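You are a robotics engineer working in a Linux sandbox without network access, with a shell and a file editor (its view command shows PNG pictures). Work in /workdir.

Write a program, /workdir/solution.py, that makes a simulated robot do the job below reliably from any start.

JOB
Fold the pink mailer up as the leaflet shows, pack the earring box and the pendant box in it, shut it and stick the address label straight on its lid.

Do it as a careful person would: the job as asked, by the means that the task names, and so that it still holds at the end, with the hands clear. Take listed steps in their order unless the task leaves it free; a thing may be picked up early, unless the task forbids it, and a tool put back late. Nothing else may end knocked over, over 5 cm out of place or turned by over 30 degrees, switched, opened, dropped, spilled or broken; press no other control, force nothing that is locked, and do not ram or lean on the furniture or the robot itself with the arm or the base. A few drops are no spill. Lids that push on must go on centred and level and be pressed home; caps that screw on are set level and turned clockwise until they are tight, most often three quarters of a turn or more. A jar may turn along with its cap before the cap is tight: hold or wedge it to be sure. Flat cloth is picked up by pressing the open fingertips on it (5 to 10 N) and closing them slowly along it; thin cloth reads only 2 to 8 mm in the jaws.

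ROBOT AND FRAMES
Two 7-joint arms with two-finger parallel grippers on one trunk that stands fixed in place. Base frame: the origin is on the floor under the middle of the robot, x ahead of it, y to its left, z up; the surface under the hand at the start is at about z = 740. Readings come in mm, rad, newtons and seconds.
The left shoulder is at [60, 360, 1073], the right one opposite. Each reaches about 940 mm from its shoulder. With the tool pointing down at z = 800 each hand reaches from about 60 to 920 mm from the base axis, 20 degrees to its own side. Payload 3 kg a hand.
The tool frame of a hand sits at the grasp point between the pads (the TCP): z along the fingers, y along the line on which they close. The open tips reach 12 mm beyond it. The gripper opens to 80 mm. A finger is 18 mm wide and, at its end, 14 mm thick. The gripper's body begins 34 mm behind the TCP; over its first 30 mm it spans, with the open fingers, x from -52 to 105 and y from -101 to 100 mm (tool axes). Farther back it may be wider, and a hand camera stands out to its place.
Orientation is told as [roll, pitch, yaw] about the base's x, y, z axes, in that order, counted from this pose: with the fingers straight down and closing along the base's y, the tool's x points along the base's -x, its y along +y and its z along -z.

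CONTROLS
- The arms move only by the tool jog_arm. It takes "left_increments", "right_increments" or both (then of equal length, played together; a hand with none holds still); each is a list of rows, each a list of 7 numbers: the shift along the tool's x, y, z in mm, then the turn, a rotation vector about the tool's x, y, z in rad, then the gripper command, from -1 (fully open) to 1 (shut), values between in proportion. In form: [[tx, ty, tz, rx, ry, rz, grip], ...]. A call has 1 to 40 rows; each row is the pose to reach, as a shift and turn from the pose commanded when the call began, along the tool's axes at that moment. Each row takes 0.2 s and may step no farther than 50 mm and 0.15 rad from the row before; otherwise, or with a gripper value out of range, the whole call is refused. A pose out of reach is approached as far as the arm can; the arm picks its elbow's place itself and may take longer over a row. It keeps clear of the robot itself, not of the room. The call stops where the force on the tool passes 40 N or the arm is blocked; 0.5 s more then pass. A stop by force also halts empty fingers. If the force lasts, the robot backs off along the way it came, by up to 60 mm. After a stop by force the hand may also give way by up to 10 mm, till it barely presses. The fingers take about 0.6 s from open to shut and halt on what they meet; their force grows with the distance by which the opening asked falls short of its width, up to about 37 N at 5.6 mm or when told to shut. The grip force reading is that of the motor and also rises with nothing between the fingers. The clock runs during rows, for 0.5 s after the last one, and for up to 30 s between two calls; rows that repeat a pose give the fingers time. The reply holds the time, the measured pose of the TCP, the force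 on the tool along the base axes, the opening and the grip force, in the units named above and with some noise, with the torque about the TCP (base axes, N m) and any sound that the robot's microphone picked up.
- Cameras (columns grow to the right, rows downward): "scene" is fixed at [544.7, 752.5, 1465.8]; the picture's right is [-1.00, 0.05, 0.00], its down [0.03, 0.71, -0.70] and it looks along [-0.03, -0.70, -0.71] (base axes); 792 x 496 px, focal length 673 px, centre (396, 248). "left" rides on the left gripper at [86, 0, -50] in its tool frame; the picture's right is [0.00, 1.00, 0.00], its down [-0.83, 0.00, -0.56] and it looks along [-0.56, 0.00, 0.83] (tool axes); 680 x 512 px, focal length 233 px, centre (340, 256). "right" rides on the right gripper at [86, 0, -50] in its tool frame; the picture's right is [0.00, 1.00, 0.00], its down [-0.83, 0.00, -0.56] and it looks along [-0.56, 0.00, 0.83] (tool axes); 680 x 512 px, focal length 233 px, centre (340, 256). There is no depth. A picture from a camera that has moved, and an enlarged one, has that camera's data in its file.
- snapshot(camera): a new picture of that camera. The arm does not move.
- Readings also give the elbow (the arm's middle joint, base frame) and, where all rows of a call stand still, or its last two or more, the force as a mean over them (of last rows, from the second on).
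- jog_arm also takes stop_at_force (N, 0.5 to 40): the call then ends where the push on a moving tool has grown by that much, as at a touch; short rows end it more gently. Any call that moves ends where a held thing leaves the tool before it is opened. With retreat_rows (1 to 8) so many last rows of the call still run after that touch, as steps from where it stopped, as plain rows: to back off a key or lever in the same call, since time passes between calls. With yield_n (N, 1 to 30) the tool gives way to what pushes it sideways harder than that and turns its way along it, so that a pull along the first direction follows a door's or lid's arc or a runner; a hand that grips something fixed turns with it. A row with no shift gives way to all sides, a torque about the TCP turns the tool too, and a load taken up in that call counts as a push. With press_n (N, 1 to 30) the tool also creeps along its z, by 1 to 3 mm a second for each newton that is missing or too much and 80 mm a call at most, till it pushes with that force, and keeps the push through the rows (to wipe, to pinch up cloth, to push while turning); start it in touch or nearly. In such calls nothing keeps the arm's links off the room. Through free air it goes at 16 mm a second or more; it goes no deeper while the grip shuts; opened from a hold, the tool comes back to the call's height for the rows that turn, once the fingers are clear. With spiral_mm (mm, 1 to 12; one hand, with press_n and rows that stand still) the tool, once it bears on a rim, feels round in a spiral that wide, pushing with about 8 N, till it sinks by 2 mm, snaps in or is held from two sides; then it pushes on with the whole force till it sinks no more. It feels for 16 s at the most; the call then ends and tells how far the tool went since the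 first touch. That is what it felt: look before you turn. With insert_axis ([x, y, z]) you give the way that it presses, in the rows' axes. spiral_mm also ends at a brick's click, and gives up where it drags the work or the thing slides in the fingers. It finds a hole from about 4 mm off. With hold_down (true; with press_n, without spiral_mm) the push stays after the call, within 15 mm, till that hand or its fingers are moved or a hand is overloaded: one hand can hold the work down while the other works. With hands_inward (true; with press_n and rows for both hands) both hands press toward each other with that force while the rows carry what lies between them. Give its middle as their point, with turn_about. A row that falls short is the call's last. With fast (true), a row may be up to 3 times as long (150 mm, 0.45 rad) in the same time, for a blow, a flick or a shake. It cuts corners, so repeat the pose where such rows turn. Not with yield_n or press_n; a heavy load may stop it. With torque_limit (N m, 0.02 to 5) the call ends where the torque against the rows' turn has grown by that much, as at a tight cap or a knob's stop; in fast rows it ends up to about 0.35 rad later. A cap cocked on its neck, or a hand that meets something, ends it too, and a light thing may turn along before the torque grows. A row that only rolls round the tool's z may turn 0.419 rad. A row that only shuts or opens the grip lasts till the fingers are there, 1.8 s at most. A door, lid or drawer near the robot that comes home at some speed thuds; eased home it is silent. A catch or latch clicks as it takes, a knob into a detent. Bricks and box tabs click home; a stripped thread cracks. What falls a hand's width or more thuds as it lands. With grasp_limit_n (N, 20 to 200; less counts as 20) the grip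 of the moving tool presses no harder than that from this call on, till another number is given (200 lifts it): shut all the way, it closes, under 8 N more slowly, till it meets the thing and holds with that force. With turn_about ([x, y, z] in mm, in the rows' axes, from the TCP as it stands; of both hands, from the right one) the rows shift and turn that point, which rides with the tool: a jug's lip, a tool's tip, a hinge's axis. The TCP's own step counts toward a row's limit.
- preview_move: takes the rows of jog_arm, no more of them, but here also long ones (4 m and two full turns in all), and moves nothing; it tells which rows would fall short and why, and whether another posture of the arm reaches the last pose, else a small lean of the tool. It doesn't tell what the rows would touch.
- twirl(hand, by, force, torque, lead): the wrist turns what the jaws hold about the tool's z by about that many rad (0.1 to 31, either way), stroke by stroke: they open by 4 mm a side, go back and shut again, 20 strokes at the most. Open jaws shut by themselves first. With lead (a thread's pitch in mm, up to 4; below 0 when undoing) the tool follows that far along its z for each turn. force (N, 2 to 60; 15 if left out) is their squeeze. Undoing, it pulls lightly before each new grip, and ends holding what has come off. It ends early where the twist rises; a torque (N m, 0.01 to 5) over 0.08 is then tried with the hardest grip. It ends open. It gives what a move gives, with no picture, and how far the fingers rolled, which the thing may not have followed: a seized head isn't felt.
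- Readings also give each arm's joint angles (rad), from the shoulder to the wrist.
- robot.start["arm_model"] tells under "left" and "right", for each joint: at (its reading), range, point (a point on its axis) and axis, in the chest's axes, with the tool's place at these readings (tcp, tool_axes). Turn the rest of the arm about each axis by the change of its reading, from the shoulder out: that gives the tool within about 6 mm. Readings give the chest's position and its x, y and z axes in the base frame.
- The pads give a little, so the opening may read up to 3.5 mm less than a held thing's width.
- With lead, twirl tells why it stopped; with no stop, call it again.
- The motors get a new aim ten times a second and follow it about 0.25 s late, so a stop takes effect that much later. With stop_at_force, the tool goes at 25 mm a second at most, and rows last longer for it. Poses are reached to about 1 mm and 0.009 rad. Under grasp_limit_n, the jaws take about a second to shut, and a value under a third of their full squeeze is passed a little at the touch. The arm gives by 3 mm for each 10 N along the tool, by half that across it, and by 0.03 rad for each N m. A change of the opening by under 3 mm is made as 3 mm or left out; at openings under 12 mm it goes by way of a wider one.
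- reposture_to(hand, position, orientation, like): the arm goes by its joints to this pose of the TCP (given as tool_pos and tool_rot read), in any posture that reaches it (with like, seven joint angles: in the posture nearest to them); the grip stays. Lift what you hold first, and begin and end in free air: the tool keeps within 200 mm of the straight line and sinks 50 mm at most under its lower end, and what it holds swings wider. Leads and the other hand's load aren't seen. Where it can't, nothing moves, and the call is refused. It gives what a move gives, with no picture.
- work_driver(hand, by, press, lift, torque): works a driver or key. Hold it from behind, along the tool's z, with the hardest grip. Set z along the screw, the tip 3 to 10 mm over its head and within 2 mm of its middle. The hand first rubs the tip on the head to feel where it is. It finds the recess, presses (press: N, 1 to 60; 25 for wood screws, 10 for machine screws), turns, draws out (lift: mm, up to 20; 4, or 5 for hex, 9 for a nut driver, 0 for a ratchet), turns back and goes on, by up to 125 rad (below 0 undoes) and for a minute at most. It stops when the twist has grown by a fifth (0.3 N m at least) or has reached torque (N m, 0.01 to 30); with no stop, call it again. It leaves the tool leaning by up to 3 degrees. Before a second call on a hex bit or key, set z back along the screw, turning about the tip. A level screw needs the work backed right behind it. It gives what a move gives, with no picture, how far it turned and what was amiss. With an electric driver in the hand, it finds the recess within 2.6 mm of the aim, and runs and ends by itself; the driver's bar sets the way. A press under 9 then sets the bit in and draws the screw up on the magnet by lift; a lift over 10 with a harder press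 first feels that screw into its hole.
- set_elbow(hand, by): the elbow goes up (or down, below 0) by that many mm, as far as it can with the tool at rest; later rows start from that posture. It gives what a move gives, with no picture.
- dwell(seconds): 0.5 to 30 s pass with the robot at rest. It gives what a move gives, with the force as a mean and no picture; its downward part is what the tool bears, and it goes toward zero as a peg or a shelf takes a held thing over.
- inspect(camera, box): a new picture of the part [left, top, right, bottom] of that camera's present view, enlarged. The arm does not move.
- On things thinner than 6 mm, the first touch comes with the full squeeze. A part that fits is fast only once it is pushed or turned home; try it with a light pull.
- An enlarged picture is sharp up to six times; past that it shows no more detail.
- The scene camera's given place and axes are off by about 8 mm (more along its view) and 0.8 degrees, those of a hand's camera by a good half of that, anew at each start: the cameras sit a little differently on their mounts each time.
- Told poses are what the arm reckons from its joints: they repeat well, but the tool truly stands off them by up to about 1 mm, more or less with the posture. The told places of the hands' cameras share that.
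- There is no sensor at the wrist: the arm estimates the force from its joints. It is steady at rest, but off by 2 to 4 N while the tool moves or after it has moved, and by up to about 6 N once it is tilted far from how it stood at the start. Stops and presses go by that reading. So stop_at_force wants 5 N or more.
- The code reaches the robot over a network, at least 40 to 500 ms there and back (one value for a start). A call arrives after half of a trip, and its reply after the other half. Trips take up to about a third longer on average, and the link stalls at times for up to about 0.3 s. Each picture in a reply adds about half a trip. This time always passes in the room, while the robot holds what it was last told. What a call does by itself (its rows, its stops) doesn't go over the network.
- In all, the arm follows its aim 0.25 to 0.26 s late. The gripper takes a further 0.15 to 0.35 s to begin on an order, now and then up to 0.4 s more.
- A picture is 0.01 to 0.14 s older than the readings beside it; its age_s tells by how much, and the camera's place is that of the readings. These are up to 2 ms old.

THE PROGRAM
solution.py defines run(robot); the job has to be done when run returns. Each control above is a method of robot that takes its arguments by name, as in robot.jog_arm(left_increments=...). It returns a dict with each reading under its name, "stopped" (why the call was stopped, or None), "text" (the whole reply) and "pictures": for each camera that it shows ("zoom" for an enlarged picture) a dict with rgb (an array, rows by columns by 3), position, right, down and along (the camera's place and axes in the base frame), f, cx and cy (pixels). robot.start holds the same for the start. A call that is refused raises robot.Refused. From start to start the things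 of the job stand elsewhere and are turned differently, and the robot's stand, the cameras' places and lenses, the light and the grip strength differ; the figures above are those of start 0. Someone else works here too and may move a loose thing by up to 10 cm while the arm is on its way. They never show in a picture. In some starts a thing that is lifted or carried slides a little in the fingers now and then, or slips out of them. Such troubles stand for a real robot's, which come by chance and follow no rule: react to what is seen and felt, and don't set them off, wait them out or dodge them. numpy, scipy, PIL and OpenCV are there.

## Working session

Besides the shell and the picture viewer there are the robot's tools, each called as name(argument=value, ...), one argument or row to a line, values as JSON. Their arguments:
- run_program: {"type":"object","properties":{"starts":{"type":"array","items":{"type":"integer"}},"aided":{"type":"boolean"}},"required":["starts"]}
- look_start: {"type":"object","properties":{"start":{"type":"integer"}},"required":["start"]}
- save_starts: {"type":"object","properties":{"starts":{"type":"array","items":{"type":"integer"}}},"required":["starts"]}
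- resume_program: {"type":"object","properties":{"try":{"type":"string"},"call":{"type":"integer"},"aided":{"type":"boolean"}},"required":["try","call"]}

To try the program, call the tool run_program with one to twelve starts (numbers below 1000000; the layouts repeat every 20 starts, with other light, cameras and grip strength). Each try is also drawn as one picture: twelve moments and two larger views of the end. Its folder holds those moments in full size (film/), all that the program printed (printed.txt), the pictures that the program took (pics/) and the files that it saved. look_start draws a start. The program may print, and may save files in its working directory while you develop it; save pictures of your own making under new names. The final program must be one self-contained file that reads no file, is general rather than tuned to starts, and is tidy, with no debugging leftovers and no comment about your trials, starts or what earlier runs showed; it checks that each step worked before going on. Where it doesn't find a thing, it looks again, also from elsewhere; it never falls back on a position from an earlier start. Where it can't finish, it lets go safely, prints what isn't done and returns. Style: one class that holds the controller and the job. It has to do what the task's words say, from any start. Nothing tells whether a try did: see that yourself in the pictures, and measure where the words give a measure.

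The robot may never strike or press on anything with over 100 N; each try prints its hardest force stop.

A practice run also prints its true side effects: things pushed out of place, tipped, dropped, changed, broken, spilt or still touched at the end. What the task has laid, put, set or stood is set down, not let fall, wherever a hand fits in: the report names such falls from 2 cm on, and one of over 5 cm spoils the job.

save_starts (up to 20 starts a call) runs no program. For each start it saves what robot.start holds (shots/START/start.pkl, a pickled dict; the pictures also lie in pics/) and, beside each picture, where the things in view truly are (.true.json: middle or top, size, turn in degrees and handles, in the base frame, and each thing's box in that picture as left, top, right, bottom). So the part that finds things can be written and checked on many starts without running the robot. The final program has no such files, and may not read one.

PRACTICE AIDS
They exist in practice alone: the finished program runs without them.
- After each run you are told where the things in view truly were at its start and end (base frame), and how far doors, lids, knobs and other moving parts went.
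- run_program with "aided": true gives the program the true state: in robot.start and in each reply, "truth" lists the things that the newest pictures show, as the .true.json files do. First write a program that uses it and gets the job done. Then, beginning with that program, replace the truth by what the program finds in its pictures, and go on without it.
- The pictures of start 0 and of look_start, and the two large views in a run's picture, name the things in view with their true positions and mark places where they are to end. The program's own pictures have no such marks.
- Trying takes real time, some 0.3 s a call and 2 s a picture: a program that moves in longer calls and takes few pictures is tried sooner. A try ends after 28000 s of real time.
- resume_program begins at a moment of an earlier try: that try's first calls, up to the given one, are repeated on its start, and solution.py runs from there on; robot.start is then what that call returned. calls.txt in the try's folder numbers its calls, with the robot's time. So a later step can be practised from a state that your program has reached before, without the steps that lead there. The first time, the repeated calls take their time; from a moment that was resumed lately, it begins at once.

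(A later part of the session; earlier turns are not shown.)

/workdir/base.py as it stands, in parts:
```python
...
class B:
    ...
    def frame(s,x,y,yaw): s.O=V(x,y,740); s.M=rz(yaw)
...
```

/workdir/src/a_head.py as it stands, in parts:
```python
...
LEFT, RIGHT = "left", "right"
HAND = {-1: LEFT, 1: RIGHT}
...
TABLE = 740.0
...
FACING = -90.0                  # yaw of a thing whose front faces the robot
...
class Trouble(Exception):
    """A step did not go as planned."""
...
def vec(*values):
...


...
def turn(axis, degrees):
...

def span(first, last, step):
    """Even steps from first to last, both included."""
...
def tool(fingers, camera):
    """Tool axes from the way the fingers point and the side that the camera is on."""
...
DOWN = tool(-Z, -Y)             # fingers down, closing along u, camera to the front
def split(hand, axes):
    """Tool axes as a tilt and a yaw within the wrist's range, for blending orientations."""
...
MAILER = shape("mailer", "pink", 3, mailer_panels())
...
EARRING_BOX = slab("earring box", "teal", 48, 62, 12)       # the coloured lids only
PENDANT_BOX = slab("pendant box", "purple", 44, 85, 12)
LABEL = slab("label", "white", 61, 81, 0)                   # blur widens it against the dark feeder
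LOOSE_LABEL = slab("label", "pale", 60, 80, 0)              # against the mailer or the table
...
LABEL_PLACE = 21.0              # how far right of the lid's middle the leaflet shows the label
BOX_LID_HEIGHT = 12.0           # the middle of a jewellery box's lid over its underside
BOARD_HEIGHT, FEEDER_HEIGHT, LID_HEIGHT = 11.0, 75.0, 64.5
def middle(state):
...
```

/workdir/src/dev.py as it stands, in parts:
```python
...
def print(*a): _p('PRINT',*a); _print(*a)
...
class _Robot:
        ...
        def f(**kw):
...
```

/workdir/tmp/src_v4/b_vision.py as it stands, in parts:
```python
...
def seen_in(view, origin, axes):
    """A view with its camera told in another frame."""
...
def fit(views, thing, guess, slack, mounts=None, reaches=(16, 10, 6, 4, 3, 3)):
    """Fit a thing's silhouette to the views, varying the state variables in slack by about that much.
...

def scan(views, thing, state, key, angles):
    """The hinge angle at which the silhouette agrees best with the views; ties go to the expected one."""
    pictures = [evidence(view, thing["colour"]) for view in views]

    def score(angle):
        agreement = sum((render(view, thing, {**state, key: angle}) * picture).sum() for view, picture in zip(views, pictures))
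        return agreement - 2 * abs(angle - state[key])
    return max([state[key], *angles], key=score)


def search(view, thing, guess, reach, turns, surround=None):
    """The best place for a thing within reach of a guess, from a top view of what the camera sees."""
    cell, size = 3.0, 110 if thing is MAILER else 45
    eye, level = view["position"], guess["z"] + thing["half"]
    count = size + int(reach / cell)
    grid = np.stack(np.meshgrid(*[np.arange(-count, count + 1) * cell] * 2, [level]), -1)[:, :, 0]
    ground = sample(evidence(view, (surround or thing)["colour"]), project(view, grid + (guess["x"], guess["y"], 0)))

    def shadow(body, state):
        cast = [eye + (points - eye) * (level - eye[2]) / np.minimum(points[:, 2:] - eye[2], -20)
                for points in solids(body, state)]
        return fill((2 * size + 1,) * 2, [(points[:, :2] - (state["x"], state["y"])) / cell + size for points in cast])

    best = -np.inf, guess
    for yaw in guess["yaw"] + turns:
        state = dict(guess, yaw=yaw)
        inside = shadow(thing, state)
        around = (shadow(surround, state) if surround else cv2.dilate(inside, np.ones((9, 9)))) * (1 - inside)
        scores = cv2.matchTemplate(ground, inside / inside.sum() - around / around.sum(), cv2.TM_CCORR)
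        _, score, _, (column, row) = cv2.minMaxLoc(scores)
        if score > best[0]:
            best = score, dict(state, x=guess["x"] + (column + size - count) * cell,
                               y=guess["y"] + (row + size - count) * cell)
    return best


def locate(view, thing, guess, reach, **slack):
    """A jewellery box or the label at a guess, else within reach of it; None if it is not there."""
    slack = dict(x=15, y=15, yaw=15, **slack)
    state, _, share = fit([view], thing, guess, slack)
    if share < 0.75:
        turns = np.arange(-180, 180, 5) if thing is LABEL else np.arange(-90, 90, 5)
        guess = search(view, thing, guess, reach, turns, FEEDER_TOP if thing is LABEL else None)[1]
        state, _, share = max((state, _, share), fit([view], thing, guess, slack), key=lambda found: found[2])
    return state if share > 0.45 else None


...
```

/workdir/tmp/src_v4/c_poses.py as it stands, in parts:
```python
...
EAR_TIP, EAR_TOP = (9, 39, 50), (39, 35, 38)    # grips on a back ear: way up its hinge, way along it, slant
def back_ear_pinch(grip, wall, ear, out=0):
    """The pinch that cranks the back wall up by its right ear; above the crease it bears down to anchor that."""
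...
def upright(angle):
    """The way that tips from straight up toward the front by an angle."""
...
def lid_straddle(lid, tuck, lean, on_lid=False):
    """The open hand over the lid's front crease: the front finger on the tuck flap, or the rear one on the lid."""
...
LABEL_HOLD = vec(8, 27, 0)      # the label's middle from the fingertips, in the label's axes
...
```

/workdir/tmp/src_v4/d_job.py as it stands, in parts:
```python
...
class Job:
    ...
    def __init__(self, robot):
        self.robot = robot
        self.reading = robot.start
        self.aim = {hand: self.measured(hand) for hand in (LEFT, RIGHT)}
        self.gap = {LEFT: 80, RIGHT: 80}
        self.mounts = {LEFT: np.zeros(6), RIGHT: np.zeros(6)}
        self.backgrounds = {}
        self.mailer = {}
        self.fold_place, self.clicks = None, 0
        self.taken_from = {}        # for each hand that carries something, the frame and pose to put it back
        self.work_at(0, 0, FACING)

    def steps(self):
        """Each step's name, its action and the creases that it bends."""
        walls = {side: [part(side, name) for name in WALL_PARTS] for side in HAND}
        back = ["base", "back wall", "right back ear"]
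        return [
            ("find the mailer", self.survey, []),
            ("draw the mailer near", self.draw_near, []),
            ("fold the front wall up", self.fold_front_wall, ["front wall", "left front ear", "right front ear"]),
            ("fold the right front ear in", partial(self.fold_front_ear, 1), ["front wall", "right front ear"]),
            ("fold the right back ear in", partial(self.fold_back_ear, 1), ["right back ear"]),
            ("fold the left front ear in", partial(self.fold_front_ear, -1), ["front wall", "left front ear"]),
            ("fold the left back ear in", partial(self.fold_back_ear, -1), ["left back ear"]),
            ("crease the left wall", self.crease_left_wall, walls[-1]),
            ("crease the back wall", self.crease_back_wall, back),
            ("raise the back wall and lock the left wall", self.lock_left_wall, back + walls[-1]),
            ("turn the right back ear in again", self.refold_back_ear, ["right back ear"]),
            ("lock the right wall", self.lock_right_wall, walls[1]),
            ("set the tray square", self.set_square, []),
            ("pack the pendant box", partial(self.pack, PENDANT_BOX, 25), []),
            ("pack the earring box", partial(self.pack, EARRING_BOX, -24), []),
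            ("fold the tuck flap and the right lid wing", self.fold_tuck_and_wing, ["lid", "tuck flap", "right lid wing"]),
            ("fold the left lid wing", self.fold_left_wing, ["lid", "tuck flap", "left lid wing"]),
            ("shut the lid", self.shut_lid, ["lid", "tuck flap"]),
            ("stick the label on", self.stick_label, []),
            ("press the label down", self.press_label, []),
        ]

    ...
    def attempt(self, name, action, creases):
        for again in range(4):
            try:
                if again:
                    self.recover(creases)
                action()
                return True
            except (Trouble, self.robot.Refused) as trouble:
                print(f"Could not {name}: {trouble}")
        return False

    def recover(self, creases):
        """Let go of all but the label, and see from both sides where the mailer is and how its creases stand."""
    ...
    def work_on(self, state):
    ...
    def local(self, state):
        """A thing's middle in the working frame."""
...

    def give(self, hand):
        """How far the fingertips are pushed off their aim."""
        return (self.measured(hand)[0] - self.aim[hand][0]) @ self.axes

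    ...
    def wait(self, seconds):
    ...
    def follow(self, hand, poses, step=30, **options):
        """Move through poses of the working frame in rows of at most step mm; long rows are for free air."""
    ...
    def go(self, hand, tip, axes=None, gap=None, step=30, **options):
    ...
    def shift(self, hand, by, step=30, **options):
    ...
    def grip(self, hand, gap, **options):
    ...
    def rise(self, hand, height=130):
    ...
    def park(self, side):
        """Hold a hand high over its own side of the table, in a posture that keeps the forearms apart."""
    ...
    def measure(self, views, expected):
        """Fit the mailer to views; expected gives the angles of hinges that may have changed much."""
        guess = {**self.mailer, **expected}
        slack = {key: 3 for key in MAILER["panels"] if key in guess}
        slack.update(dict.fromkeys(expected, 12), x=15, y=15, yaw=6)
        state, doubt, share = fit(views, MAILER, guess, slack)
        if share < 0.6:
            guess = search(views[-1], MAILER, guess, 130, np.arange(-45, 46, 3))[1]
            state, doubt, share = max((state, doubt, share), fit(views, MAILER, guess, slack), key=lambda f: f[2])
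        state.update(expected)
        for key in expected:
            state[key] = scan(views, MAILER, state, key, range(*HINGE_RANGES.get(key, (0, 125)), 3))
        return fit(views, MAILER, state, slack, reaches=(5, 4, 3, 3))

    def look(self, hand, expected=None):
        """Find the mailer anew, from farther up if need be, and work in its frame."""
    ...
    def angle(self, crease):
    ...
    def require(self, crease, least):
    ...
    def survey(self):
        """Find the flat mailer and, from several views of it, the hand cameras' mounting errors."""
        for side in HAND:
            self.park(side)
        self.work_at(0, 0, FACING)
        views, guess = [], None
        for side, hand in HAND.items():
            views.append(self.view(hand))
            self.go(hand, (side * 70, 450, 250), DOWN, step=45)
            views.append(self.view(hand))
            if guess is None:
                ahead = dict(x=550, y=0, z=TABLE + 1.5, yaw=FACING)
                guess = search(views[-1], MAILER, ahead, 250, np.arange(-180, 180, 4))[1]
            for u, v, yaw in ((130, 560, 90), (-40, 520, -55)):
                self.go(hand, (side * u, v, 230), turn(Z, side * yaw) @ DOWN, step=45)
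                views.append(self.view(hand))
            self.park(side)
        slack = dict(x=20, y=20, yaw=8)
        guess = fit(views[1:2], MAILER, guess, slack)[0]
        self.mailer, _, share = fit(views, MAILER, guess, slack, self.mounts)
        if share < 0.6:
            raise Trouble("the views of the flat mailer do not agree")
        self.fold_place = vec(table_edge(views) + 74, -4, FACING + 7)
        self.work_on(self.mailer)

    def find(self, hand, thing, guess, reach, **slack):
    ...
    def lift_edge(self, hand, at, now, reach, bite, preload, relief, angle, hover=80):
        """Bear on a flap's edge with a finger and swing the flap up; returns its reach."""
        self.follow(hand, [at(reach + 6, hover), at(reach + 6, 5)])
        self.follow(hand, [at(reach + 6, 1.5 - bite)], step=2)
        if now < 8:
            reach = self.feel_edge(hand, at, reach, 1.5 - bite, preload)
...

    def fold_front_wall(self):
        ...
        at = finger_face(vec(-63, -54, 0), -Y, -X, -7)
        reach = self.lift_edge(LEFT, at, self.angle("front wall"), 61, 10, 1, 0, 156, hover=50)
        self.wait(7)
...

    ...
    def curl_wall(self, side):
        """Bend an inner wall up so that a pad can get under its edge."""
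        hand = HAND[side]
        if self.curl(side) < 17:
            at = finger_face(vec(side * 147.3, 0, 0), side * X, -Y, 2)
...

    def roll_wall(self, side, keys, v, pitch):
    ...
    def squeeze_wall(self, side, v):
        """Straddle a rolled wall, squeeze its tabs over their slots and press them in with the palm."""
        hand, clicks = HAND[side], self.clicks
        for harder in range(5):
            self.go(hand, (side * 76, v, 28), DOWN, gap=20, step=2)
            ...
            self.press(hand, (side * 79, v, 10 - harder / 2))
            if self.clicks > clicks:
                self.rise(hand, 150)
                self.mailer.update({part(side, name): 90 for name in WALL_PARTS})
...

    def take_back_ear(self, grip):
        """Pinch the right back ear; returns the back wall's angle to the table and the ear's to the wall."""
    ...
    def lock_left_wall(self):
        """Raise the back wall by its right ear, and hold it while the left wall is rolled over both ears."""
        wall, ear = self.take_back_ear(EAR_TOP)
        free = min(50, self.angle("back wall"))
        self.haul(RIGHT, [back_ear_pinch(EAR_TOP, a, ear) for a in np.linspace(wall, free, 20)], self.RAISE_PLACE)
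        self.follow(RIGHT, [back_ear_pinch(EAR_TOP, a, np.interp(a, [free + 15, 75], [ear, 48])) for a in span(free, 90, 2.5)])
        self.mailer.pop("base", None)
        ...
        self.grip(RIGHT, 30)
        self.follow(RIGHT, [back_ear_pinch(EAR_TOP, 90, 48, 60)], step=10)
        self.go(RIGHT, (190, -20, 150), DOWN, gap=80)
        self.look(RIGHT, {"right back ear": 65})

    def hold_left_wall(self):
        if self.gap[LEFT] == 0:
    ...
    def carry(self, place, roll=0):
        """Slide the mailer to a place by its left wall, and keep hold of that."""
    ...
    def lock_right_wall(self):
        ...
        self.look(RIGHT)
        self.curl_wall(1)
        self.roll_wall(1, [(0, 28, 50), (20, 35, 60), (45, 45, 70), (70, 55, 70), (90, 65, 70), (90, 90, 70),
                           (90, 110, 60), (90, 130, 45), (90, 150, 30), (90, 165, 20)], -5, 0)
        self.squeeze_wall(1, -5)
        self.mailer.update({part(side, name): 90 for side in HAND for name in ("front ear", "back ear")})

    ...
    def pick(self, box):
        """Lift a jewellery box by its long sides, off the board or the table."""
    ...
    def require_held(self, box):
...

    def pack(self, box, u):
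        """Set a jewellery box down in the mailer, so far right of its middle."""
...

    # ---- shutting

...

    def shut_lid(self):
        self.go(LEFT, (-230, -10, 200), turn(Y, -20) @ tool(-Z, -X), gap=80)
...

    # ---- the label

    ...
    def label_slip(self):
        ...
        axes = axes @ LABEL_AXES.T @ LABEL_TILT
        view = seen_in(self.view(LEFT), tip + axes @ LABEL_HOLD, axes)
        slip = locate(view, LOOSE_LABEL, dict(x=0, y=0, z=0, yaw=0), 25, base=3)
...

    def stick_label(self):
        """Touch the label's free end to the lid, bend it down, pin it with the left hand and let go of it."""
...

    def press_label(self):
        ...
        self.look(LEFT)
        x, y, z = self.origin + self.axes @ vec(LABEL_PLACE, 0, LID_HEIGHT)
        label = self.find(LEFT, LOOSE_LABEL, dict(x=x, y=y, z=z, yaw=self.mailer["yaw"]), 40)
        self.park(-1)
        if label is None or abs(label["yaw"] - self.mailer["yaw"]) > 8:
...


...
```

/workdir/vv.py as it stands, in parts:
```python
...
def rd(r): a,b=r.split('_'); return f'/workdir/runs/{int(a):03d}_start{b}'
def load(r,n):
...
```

```bash
cd /workdir && cat > /tmp/k.py <<'E'
from vv import *
import re,os
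for r in '78_1 78_4 84_3 84_5 84_6 84_7 86_210 86_231 86_252 86_273 86_294 86_315 86_336 86_357'.split():
    out=[]
    for l in open(rd(r)+'/log.txt'):
        m=re.search(r'F#(\d+) pack:\d+ (\w+ box) \[(.*?)\]',l)
        if m and float(m[3].split()[3])>50:
            v,D=load(r,int(m[1])); t=D['truth'].get(m[2]); (tip,ax),g=D['hands']['left']
            if t: out.append(f"{(vec(*t['centre'])-tip)@ax} tilt{t['tilt']} g{g:.1f}")
    print(r,*out)
E
./k
```

```text
78_1 [-4.8 -0.7 -2.9] tilt0 g42.6 [-6.1 -0.4 -2.6] tilt0 g46.5
78_4 [-5.8  0.3 -2.5] tilt0 g42.5 [-4.   0.6 -1.6] tilt0 g46.4
84_3 [-5.8 -0.8 -3.2] tilt0 g42.9 [-5.3 -0.7 -1.7] tilt0 g46.4
84_5 [-4.8 -1.  -2.1] tilt0 g41.1 [-4.3  0.2 -2.1] tilt0 g46.3
84_6 [-5.1 -0.2 -1.3] tilt0 g42.1 [-5.1 -0.2 -1.1] tilt0 g46.2
84_7 [-4.9  0.6 -1.8] tilt0 g42.5 [-4.   0.  -1.9] tilt0 g46.5
86_210 [-4.7  0.5 -1.4] tilt0 g42.6 [-4.6  0.  -1.8] tilt0 g46.4
86_231 [-5.2  0.7 -0.7] tilt0 g42.6 [-5.5  0.5 -2. ] tilt0 g46.3
86_252 [-6.5 -0.  -2.7] tilt0 g42.6 [-5.2  0.6 -1.5] tilt0 g46.6
86_273 [-5.9 -0.  -2.2] tilt0 g42.5 [-4.9  0.2 -2.5] tilt0 g46.2
86_294 [-5.2  0.4 -2.7] tilt1 g42.8 [-3.5  0.6 -0.9] tilt0 g46.4
86_315 [-4.3  0.4 -1. ] tilt0 g42.3 [-4.4  0.1 -2.6] tilt0 g46.2
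86_336 [-6.6 -0.3 -2.2] tilt1 g42.6 [-6.2 -0.6 -0.5] tilt0 g46.4
86_357 [-4.  -0.1 -2.4] tilt0 g42.8 [-4.   0.2 -1.7] tilt0 g46.5
```

```bash
cd /workdir && python3 - <<'E'
s=open('src/d_job.py').read()
def rep(a,b):
    global s
    assert s.count(a)==1,(s.count(a),a)
    s=s.replace(a,b)
rep("""        self.fold_place, self.clicks = None, 0
""","""        self.fold_place = None
        self.failures = self.clicks = 0     # both count from the beginning of a step
        self.packed = []            # how far right of the tray's middle the packed boxes lie
""")
rep("""        for again in range(4):
            try:
                if again:
                    self.recover(creases)
                action()
                return True
            except (Trouble, self.robot.Refused) as trouble:
                print(f"Could not {name}: {trouble}")
        return False
""","""        self.failures = self.clicks = 0
        while self.failures < 4:
            try:
                if self.failures:
                    self.recover(creases)
                action()
                return True
            except (Trouble, self.robot.Refused) as trouble:
                print(f"Could not {name}: {trouble}")
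                self.failures += 1
        return False
""")
rep("""partial(self.pack, PENDANT_BOX, 25)""","""partial(self.pack, PENDANT_BOX)""")
rep("""partial(self.pack, EARRING_BOX, -24)""","""partial(self.pack, EARRING_BOX)""")
# survey: search with both hands
rep("""        views, guess = [], None
""","""        views, finds = [], []
        ahead, slack = dict(x=550, y=0, z=TABLE + 1.5, yaw=FACING), dict(x=20, y=20, yaw=8)
""")
rep("""            if guess is None:
                ahead = dict(x=550, y=0, z=TABLE + 1.5, yaw=FACING)
                guess = search(views[-1], MAILER, ahead, 250, np.arange(-180, 180, 4))[1]
""","""            finds.append(fit(views[-1:], MAILER, search(views[-1], MAILER, ahead, 250, np.arange(-180, 180, 4)), slack))
""")
rep("""        slack = dict(x=20, y=20, yaw=8)
        guess = fit(views[1:2], MAILER, guess, slack)[0]
        self.mailer, _, share = fit(views, MAILER, guess, slack, self.mounts)
""","""        self.mailer, _, share = fit(views, MAILER, best_fit(*finds)[0], slack, self.mounts)
""")
rep("""            guess = search(views[-1], MAILER, guess, 130, np.arange(-45, 46, 3))[1]
            state, doubt, share = max((state, doubt, share), fit(views, MAILER, guess, slack), key=lambda f: f[2])
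""","""            guess = search(views[-1], MAILER, guess, 130, np.arange(-45, 46, 3))
            state, doubt, share = best_fit((state, doubt, share), fit(views, MAILER, guess, slack))
""")
rep("""        self.follow(hand, [at(reach + 6, hover), at(reach + 6, 5)])
""","""        bite, preload = bite + 0.3 * self.failures, preload + 0.3 * self.failures
        self.follow(hand, [at(reach + 6, hover), at(reach + 6, 5)])
""")
rep("""61, 10, 1, 0, 156, hover=50)""","""61, 10, 1.4, 0, 156, hover=50)""")
rep("""        hand, clicks = HAND[side], self.clicks
""","""        hand = HAND[side]
""")
rep("""            if self.clicks > clicks:
""","""            if self.clicks:
""")
rep("""        wall, ear = self.take_back_ear(EAR_TOP)
        free = min(50, self.angle("back wall"))
""","""        wall, ear = self.take_back_ear(EAR_TOP)
        free = max(wall, min(50, self.angle("back wall")))
""")
rep("""np.interp(a, [free + 15, 75], [ear, 48])) for a in span(free, 90, 2.5)])""","""np.interp(a, [40, 75], [ear, 48])) for a in span(free, 90, 2.5)])""")
rep("""        self.follow(RIGHT, [back_ear_pinch(EAR_TOP, 90, 48, 60)], step=10)
        self.go(RIGHT, (190, -20, 150), DOWN, gap=80)
        self.look(RIGHT, {"right back ear": 65})
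""","""        self.follow(RIGHT, [back_ear_pinch(EAR_TOP, 90, 48, 60)], step=10)
""")
rep("""        self.go(RIGHT, (190, -20, 150), DOWN, gap=80)
        self.carry(self.ROLL_PLACE, roll=1)
""","""        self.go(RIGHT, (190, -20, 150), DOWN, gap=80)
        self.look(RIGHT, {"right back ear": 65})
        self.carry(self.ROLL_PLACE, roll=1)
""")
rep("""        self.curl_wall(1)
        self.roll_wall(1, [(0, 28, 50), (20, 35, 60), (45, 45, 70), (70, 55, 70), (90, 65, 70), (90, 90, 70),
                           (90, 110, 60), (90, 130, 45), (90, 150, 30), (90, 165, 20)], -5, 0)
""","""        if self.angle("right outer wall") < 70:
            self.curl_wall(1)
            self.roll_wall(1, [(0, 28, 50), (20, 35, 60), (45, 45, 70), (70, 55, 70), (90, 65, 70), (90, 90, 70),
                               (90, 110, 60), (90, 130, 45), (90, 150, 30), (90, 165, 20)], -5, 0)
        else:
            self.follow(RIGHT, [(vec(76, -5, z), DOWN, 70) for z in (130, 50)], step=15)
""")
a=s.index('    def pack(self, box, u):'); b=s.index('    # ---- shutting')
s=s[:a]+'''    def put_in(self, box, u):
        """Bring the held box over the front wall and set it down so far right of the tray's middle."""
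        for hovers in ([(-190, -60)], [(-150, -100), (u, -100), (u, -30)]):
            self.work_on(self.mailer)
            self.follow(LEFT, [(vec(*hover, 88), DOWN) for hover in hovers], step=20)
            self.require_held(box)
            self.look(LEFT)
        held = self.find(LEFT, box, self.state_at(self.tip(LEFT) + (0, 6, 5)), 20, z=5, base=10)
        if held is None:
            raise Trouble(f"the {box['name']} is not seen in the hand")
        v = min(1, 2 - (self.local(held) - self.tip(LEFT))[1])
        self.go(LEFT, (u, v, 84), DOWN, step=10)
        self.go(LEFT, (u, v, 35), step=8)
        self.go(LEFT, (u, v, 22), step=2)
        self.grip(LEFT, box["width"] + 3, grasp_limit_n=200)
        del self.taken_from[LEFT]
        self.go(LEFT, (u, v, 80), step=15)

    def seen_inside(self, box, u):
        """Look into the tray for a box, and note where it lies."""
        self.go(LEFT, (u, -10, 110), DOWN, gap=80)
        lying = self.find(LEFT, box, self.state_at((u, 2, 3 + BOX_LID_HEIGHT)), 80)
        self.follow(LEFT, [(vec(u - 20, -50, 130), None), (vec(-190, -60, 130), None)])
        inside = lying is not None and (np.abs(self.local(lying)[:2]) < (60, 40)).all()
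        if inside:
            self.packed.append(self.local(lying)[0])
        return inside

    def pack(self, box):
        u = -24 if any(other > 0 for other in self.packed) else 25
        if self.failures:
            self.go(LEFT, (-190, -60, 130), DOWN)
            self.go(LEFT, (u - 20, -50, 130))
            if self.seen_inside(box, u):
                return
        self.pick(box)
        self.put_in(box, u)
        if not self.seen_inside(box, u):
            raise Trouble(f"the {box['name']} is not seen in the mailer")

'''+s[b:]
rep('''    def give(self, hand):''','''    def state_at(self, point):
        """The state of a thing that lies square to the mailer at a point of the working frame."""
        return dict(zip("xyz", self.origin + self.axes @ point), yaw=self.mailer["yaw"])

    def give(self, hand):''')
a=s.index('    def shut_lid(self):'); b=s.index('    # ---- the label')
s=s[:a]+'''    def swing_lid(self):
        """Straddle the lid's front crease, fold the tuck flap under and lead it in behind the front wall."""
        lid, tuck = max(0, self.angle("lid")), self.angle("tuck flap")
        lean, tucked = min(lid, 35), min(lid + 6, 56)
        tip, axes, gap = lid_straddle(lid, tuck - 15, lean)
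        self.follow(RIGHT, [(tip + 40 * upright(lean), axes, gap), (tip, axes)], step=20)
        self.follow(RIGHT, [lid_straddle(np.interp(a, [60, 80], [lid, tucked]), a, lean) for a in span(tuck - 12, 90, 3.3)]
                    + [lid_straddle(tucked, *key) for key in np.linspace((90, lean), (115, tucked - 33), 10)[1:]]
                    + [lid_straddle(a, 115, a - 33) for a in span(tucked + 2, 68, 2)])
        self.follow(RIGHT, [lid_straddle(a, 115, lean, True) for a, lean in np.linspace((68, 35), (72, 0), 10)]
                    + [lid_straddle(a, 115, 0, True) for a in span(72, 91, 1.5)])
        self.wait(3)
        self.rise(RIGHT, 90)

    def shut_lid(self):
        self.go(LEFT, (-230, -10, 200), turn(Y, -20) @ tool(-Z, -X), gap=80)
        self.go(RIGHT, (0, 0, 260), tool(-Z, X))
        if self.angle("lid") < 70:
            self.look(LEFT, {"tuck flap": 62})
            self.swing_lid()
        self.mailer.update({"lid": 90, "tuck flap": 92, "left lid wing": 92, "right lid wing": 92})
        self.go(RIGHT, (0, -35, 105), gap=0)
        self.go(RIGHT, (0, -35, 67), step=6)
        self.go(RIGHT, (0, -35, 57), step=1)
        self.rise(RIGHT, 200)
        self.park(1)
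        self.go(LEFT, (-170, -20, 110))
        self.look(LEFT, {"lid": 90})
        self.require("lid", 86)
        self.go(LEFT, (-200, 0, 250), DOWN)
        self.park(-1)

'''+s[b:]
a=s.index('        view = seen_in(self.view(LEFT), tip + axes @ LABEL_HOLD, axes)'); b=s.index('    def stick_label')
s=s[:a]+'''        for aside in (0, 25, -50):
            self.shift(LEFT, aside * X)
            view = seen_in(self.view(LEFT), tip + axes @ LABEL_HOLD, axes)
            slip = locate(view, LOOSE_LABEL, dict(x=0, y=0, z=0, yaw=0), 25, base=3)
            if slip:
                return slip
        del self.taken_from[RIGHT]
        raise Trouble("the label is not seen in the hand")

'''+s[b:]
rep("""        x, y, z = self.origin + self.axes @ vec(LABEL_PLACE, 0, LID_HEIGHT)
        label = self.find(LEFT, LOOSE_LABEL, dict(x=x, y=y, z=z, yaw=self.mailer["yaw"]), 40)
""","""        label = self.find(LEFT, LOOSE_LABEL, self.state_at((LABEL_PLACE, 0, LID_HEIGHT)), 40)
""")
open('src/d_job.py','w').write(s)
s=open('src/b_vision.py').read()
rep("""def scan(views""",'''def best_fit(*fits):
    return max(fits, key=lambda found: found[2])


def scan(views''')
rep("""                               y=guess["y"] + (row + size - count) * cell)
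    return best
""","""                               y=guess["y"] + (row + size - count) * cell)
    return best[1]
""")
rep("""FEEDER_TOP if thing is LABEL else None)[1]
        state, _, share = max((state, _, share), fit([view], thing, guess, slack), key=lambda found: found[2])""","""FEEDER_TOP if thing is LABEL else None)
        state, _, share = best_fit((state, _, share), fit([view], thing, guess, slack))""")
open('src/b_vision.py','w').write(s)
E
./mk2; grep -n "search(" src/*.py | cut -c1-150
```

```text
src/b_vision.py:174:def search(view, thing, guess, reach, turns, surround=None):
src/b_vision.py:206:        guess = search(view, thing, guess, reach, turns, FEEDER_TOP if thing is LABEL else None)
src/d_job.py:164:            stopped, short = self.reading["stopped"], re.search(r"row (\d+):.*?short by ([\d.]+) mm", self.reading["text"])
src/d_job.py:167:                row = re.search(r"row (\d+)", stopped)
src/d_job.py:275:            guess = search(views[-1], MAILER, guess, 130, np.arange(-45, 46, 3))
src/d_job.py:311:            finds.append(fit(views[-1:], MAILER, search(views[-1], MAILER, ahead, 250, np.arange(-180, 180, 4)), slack))
```

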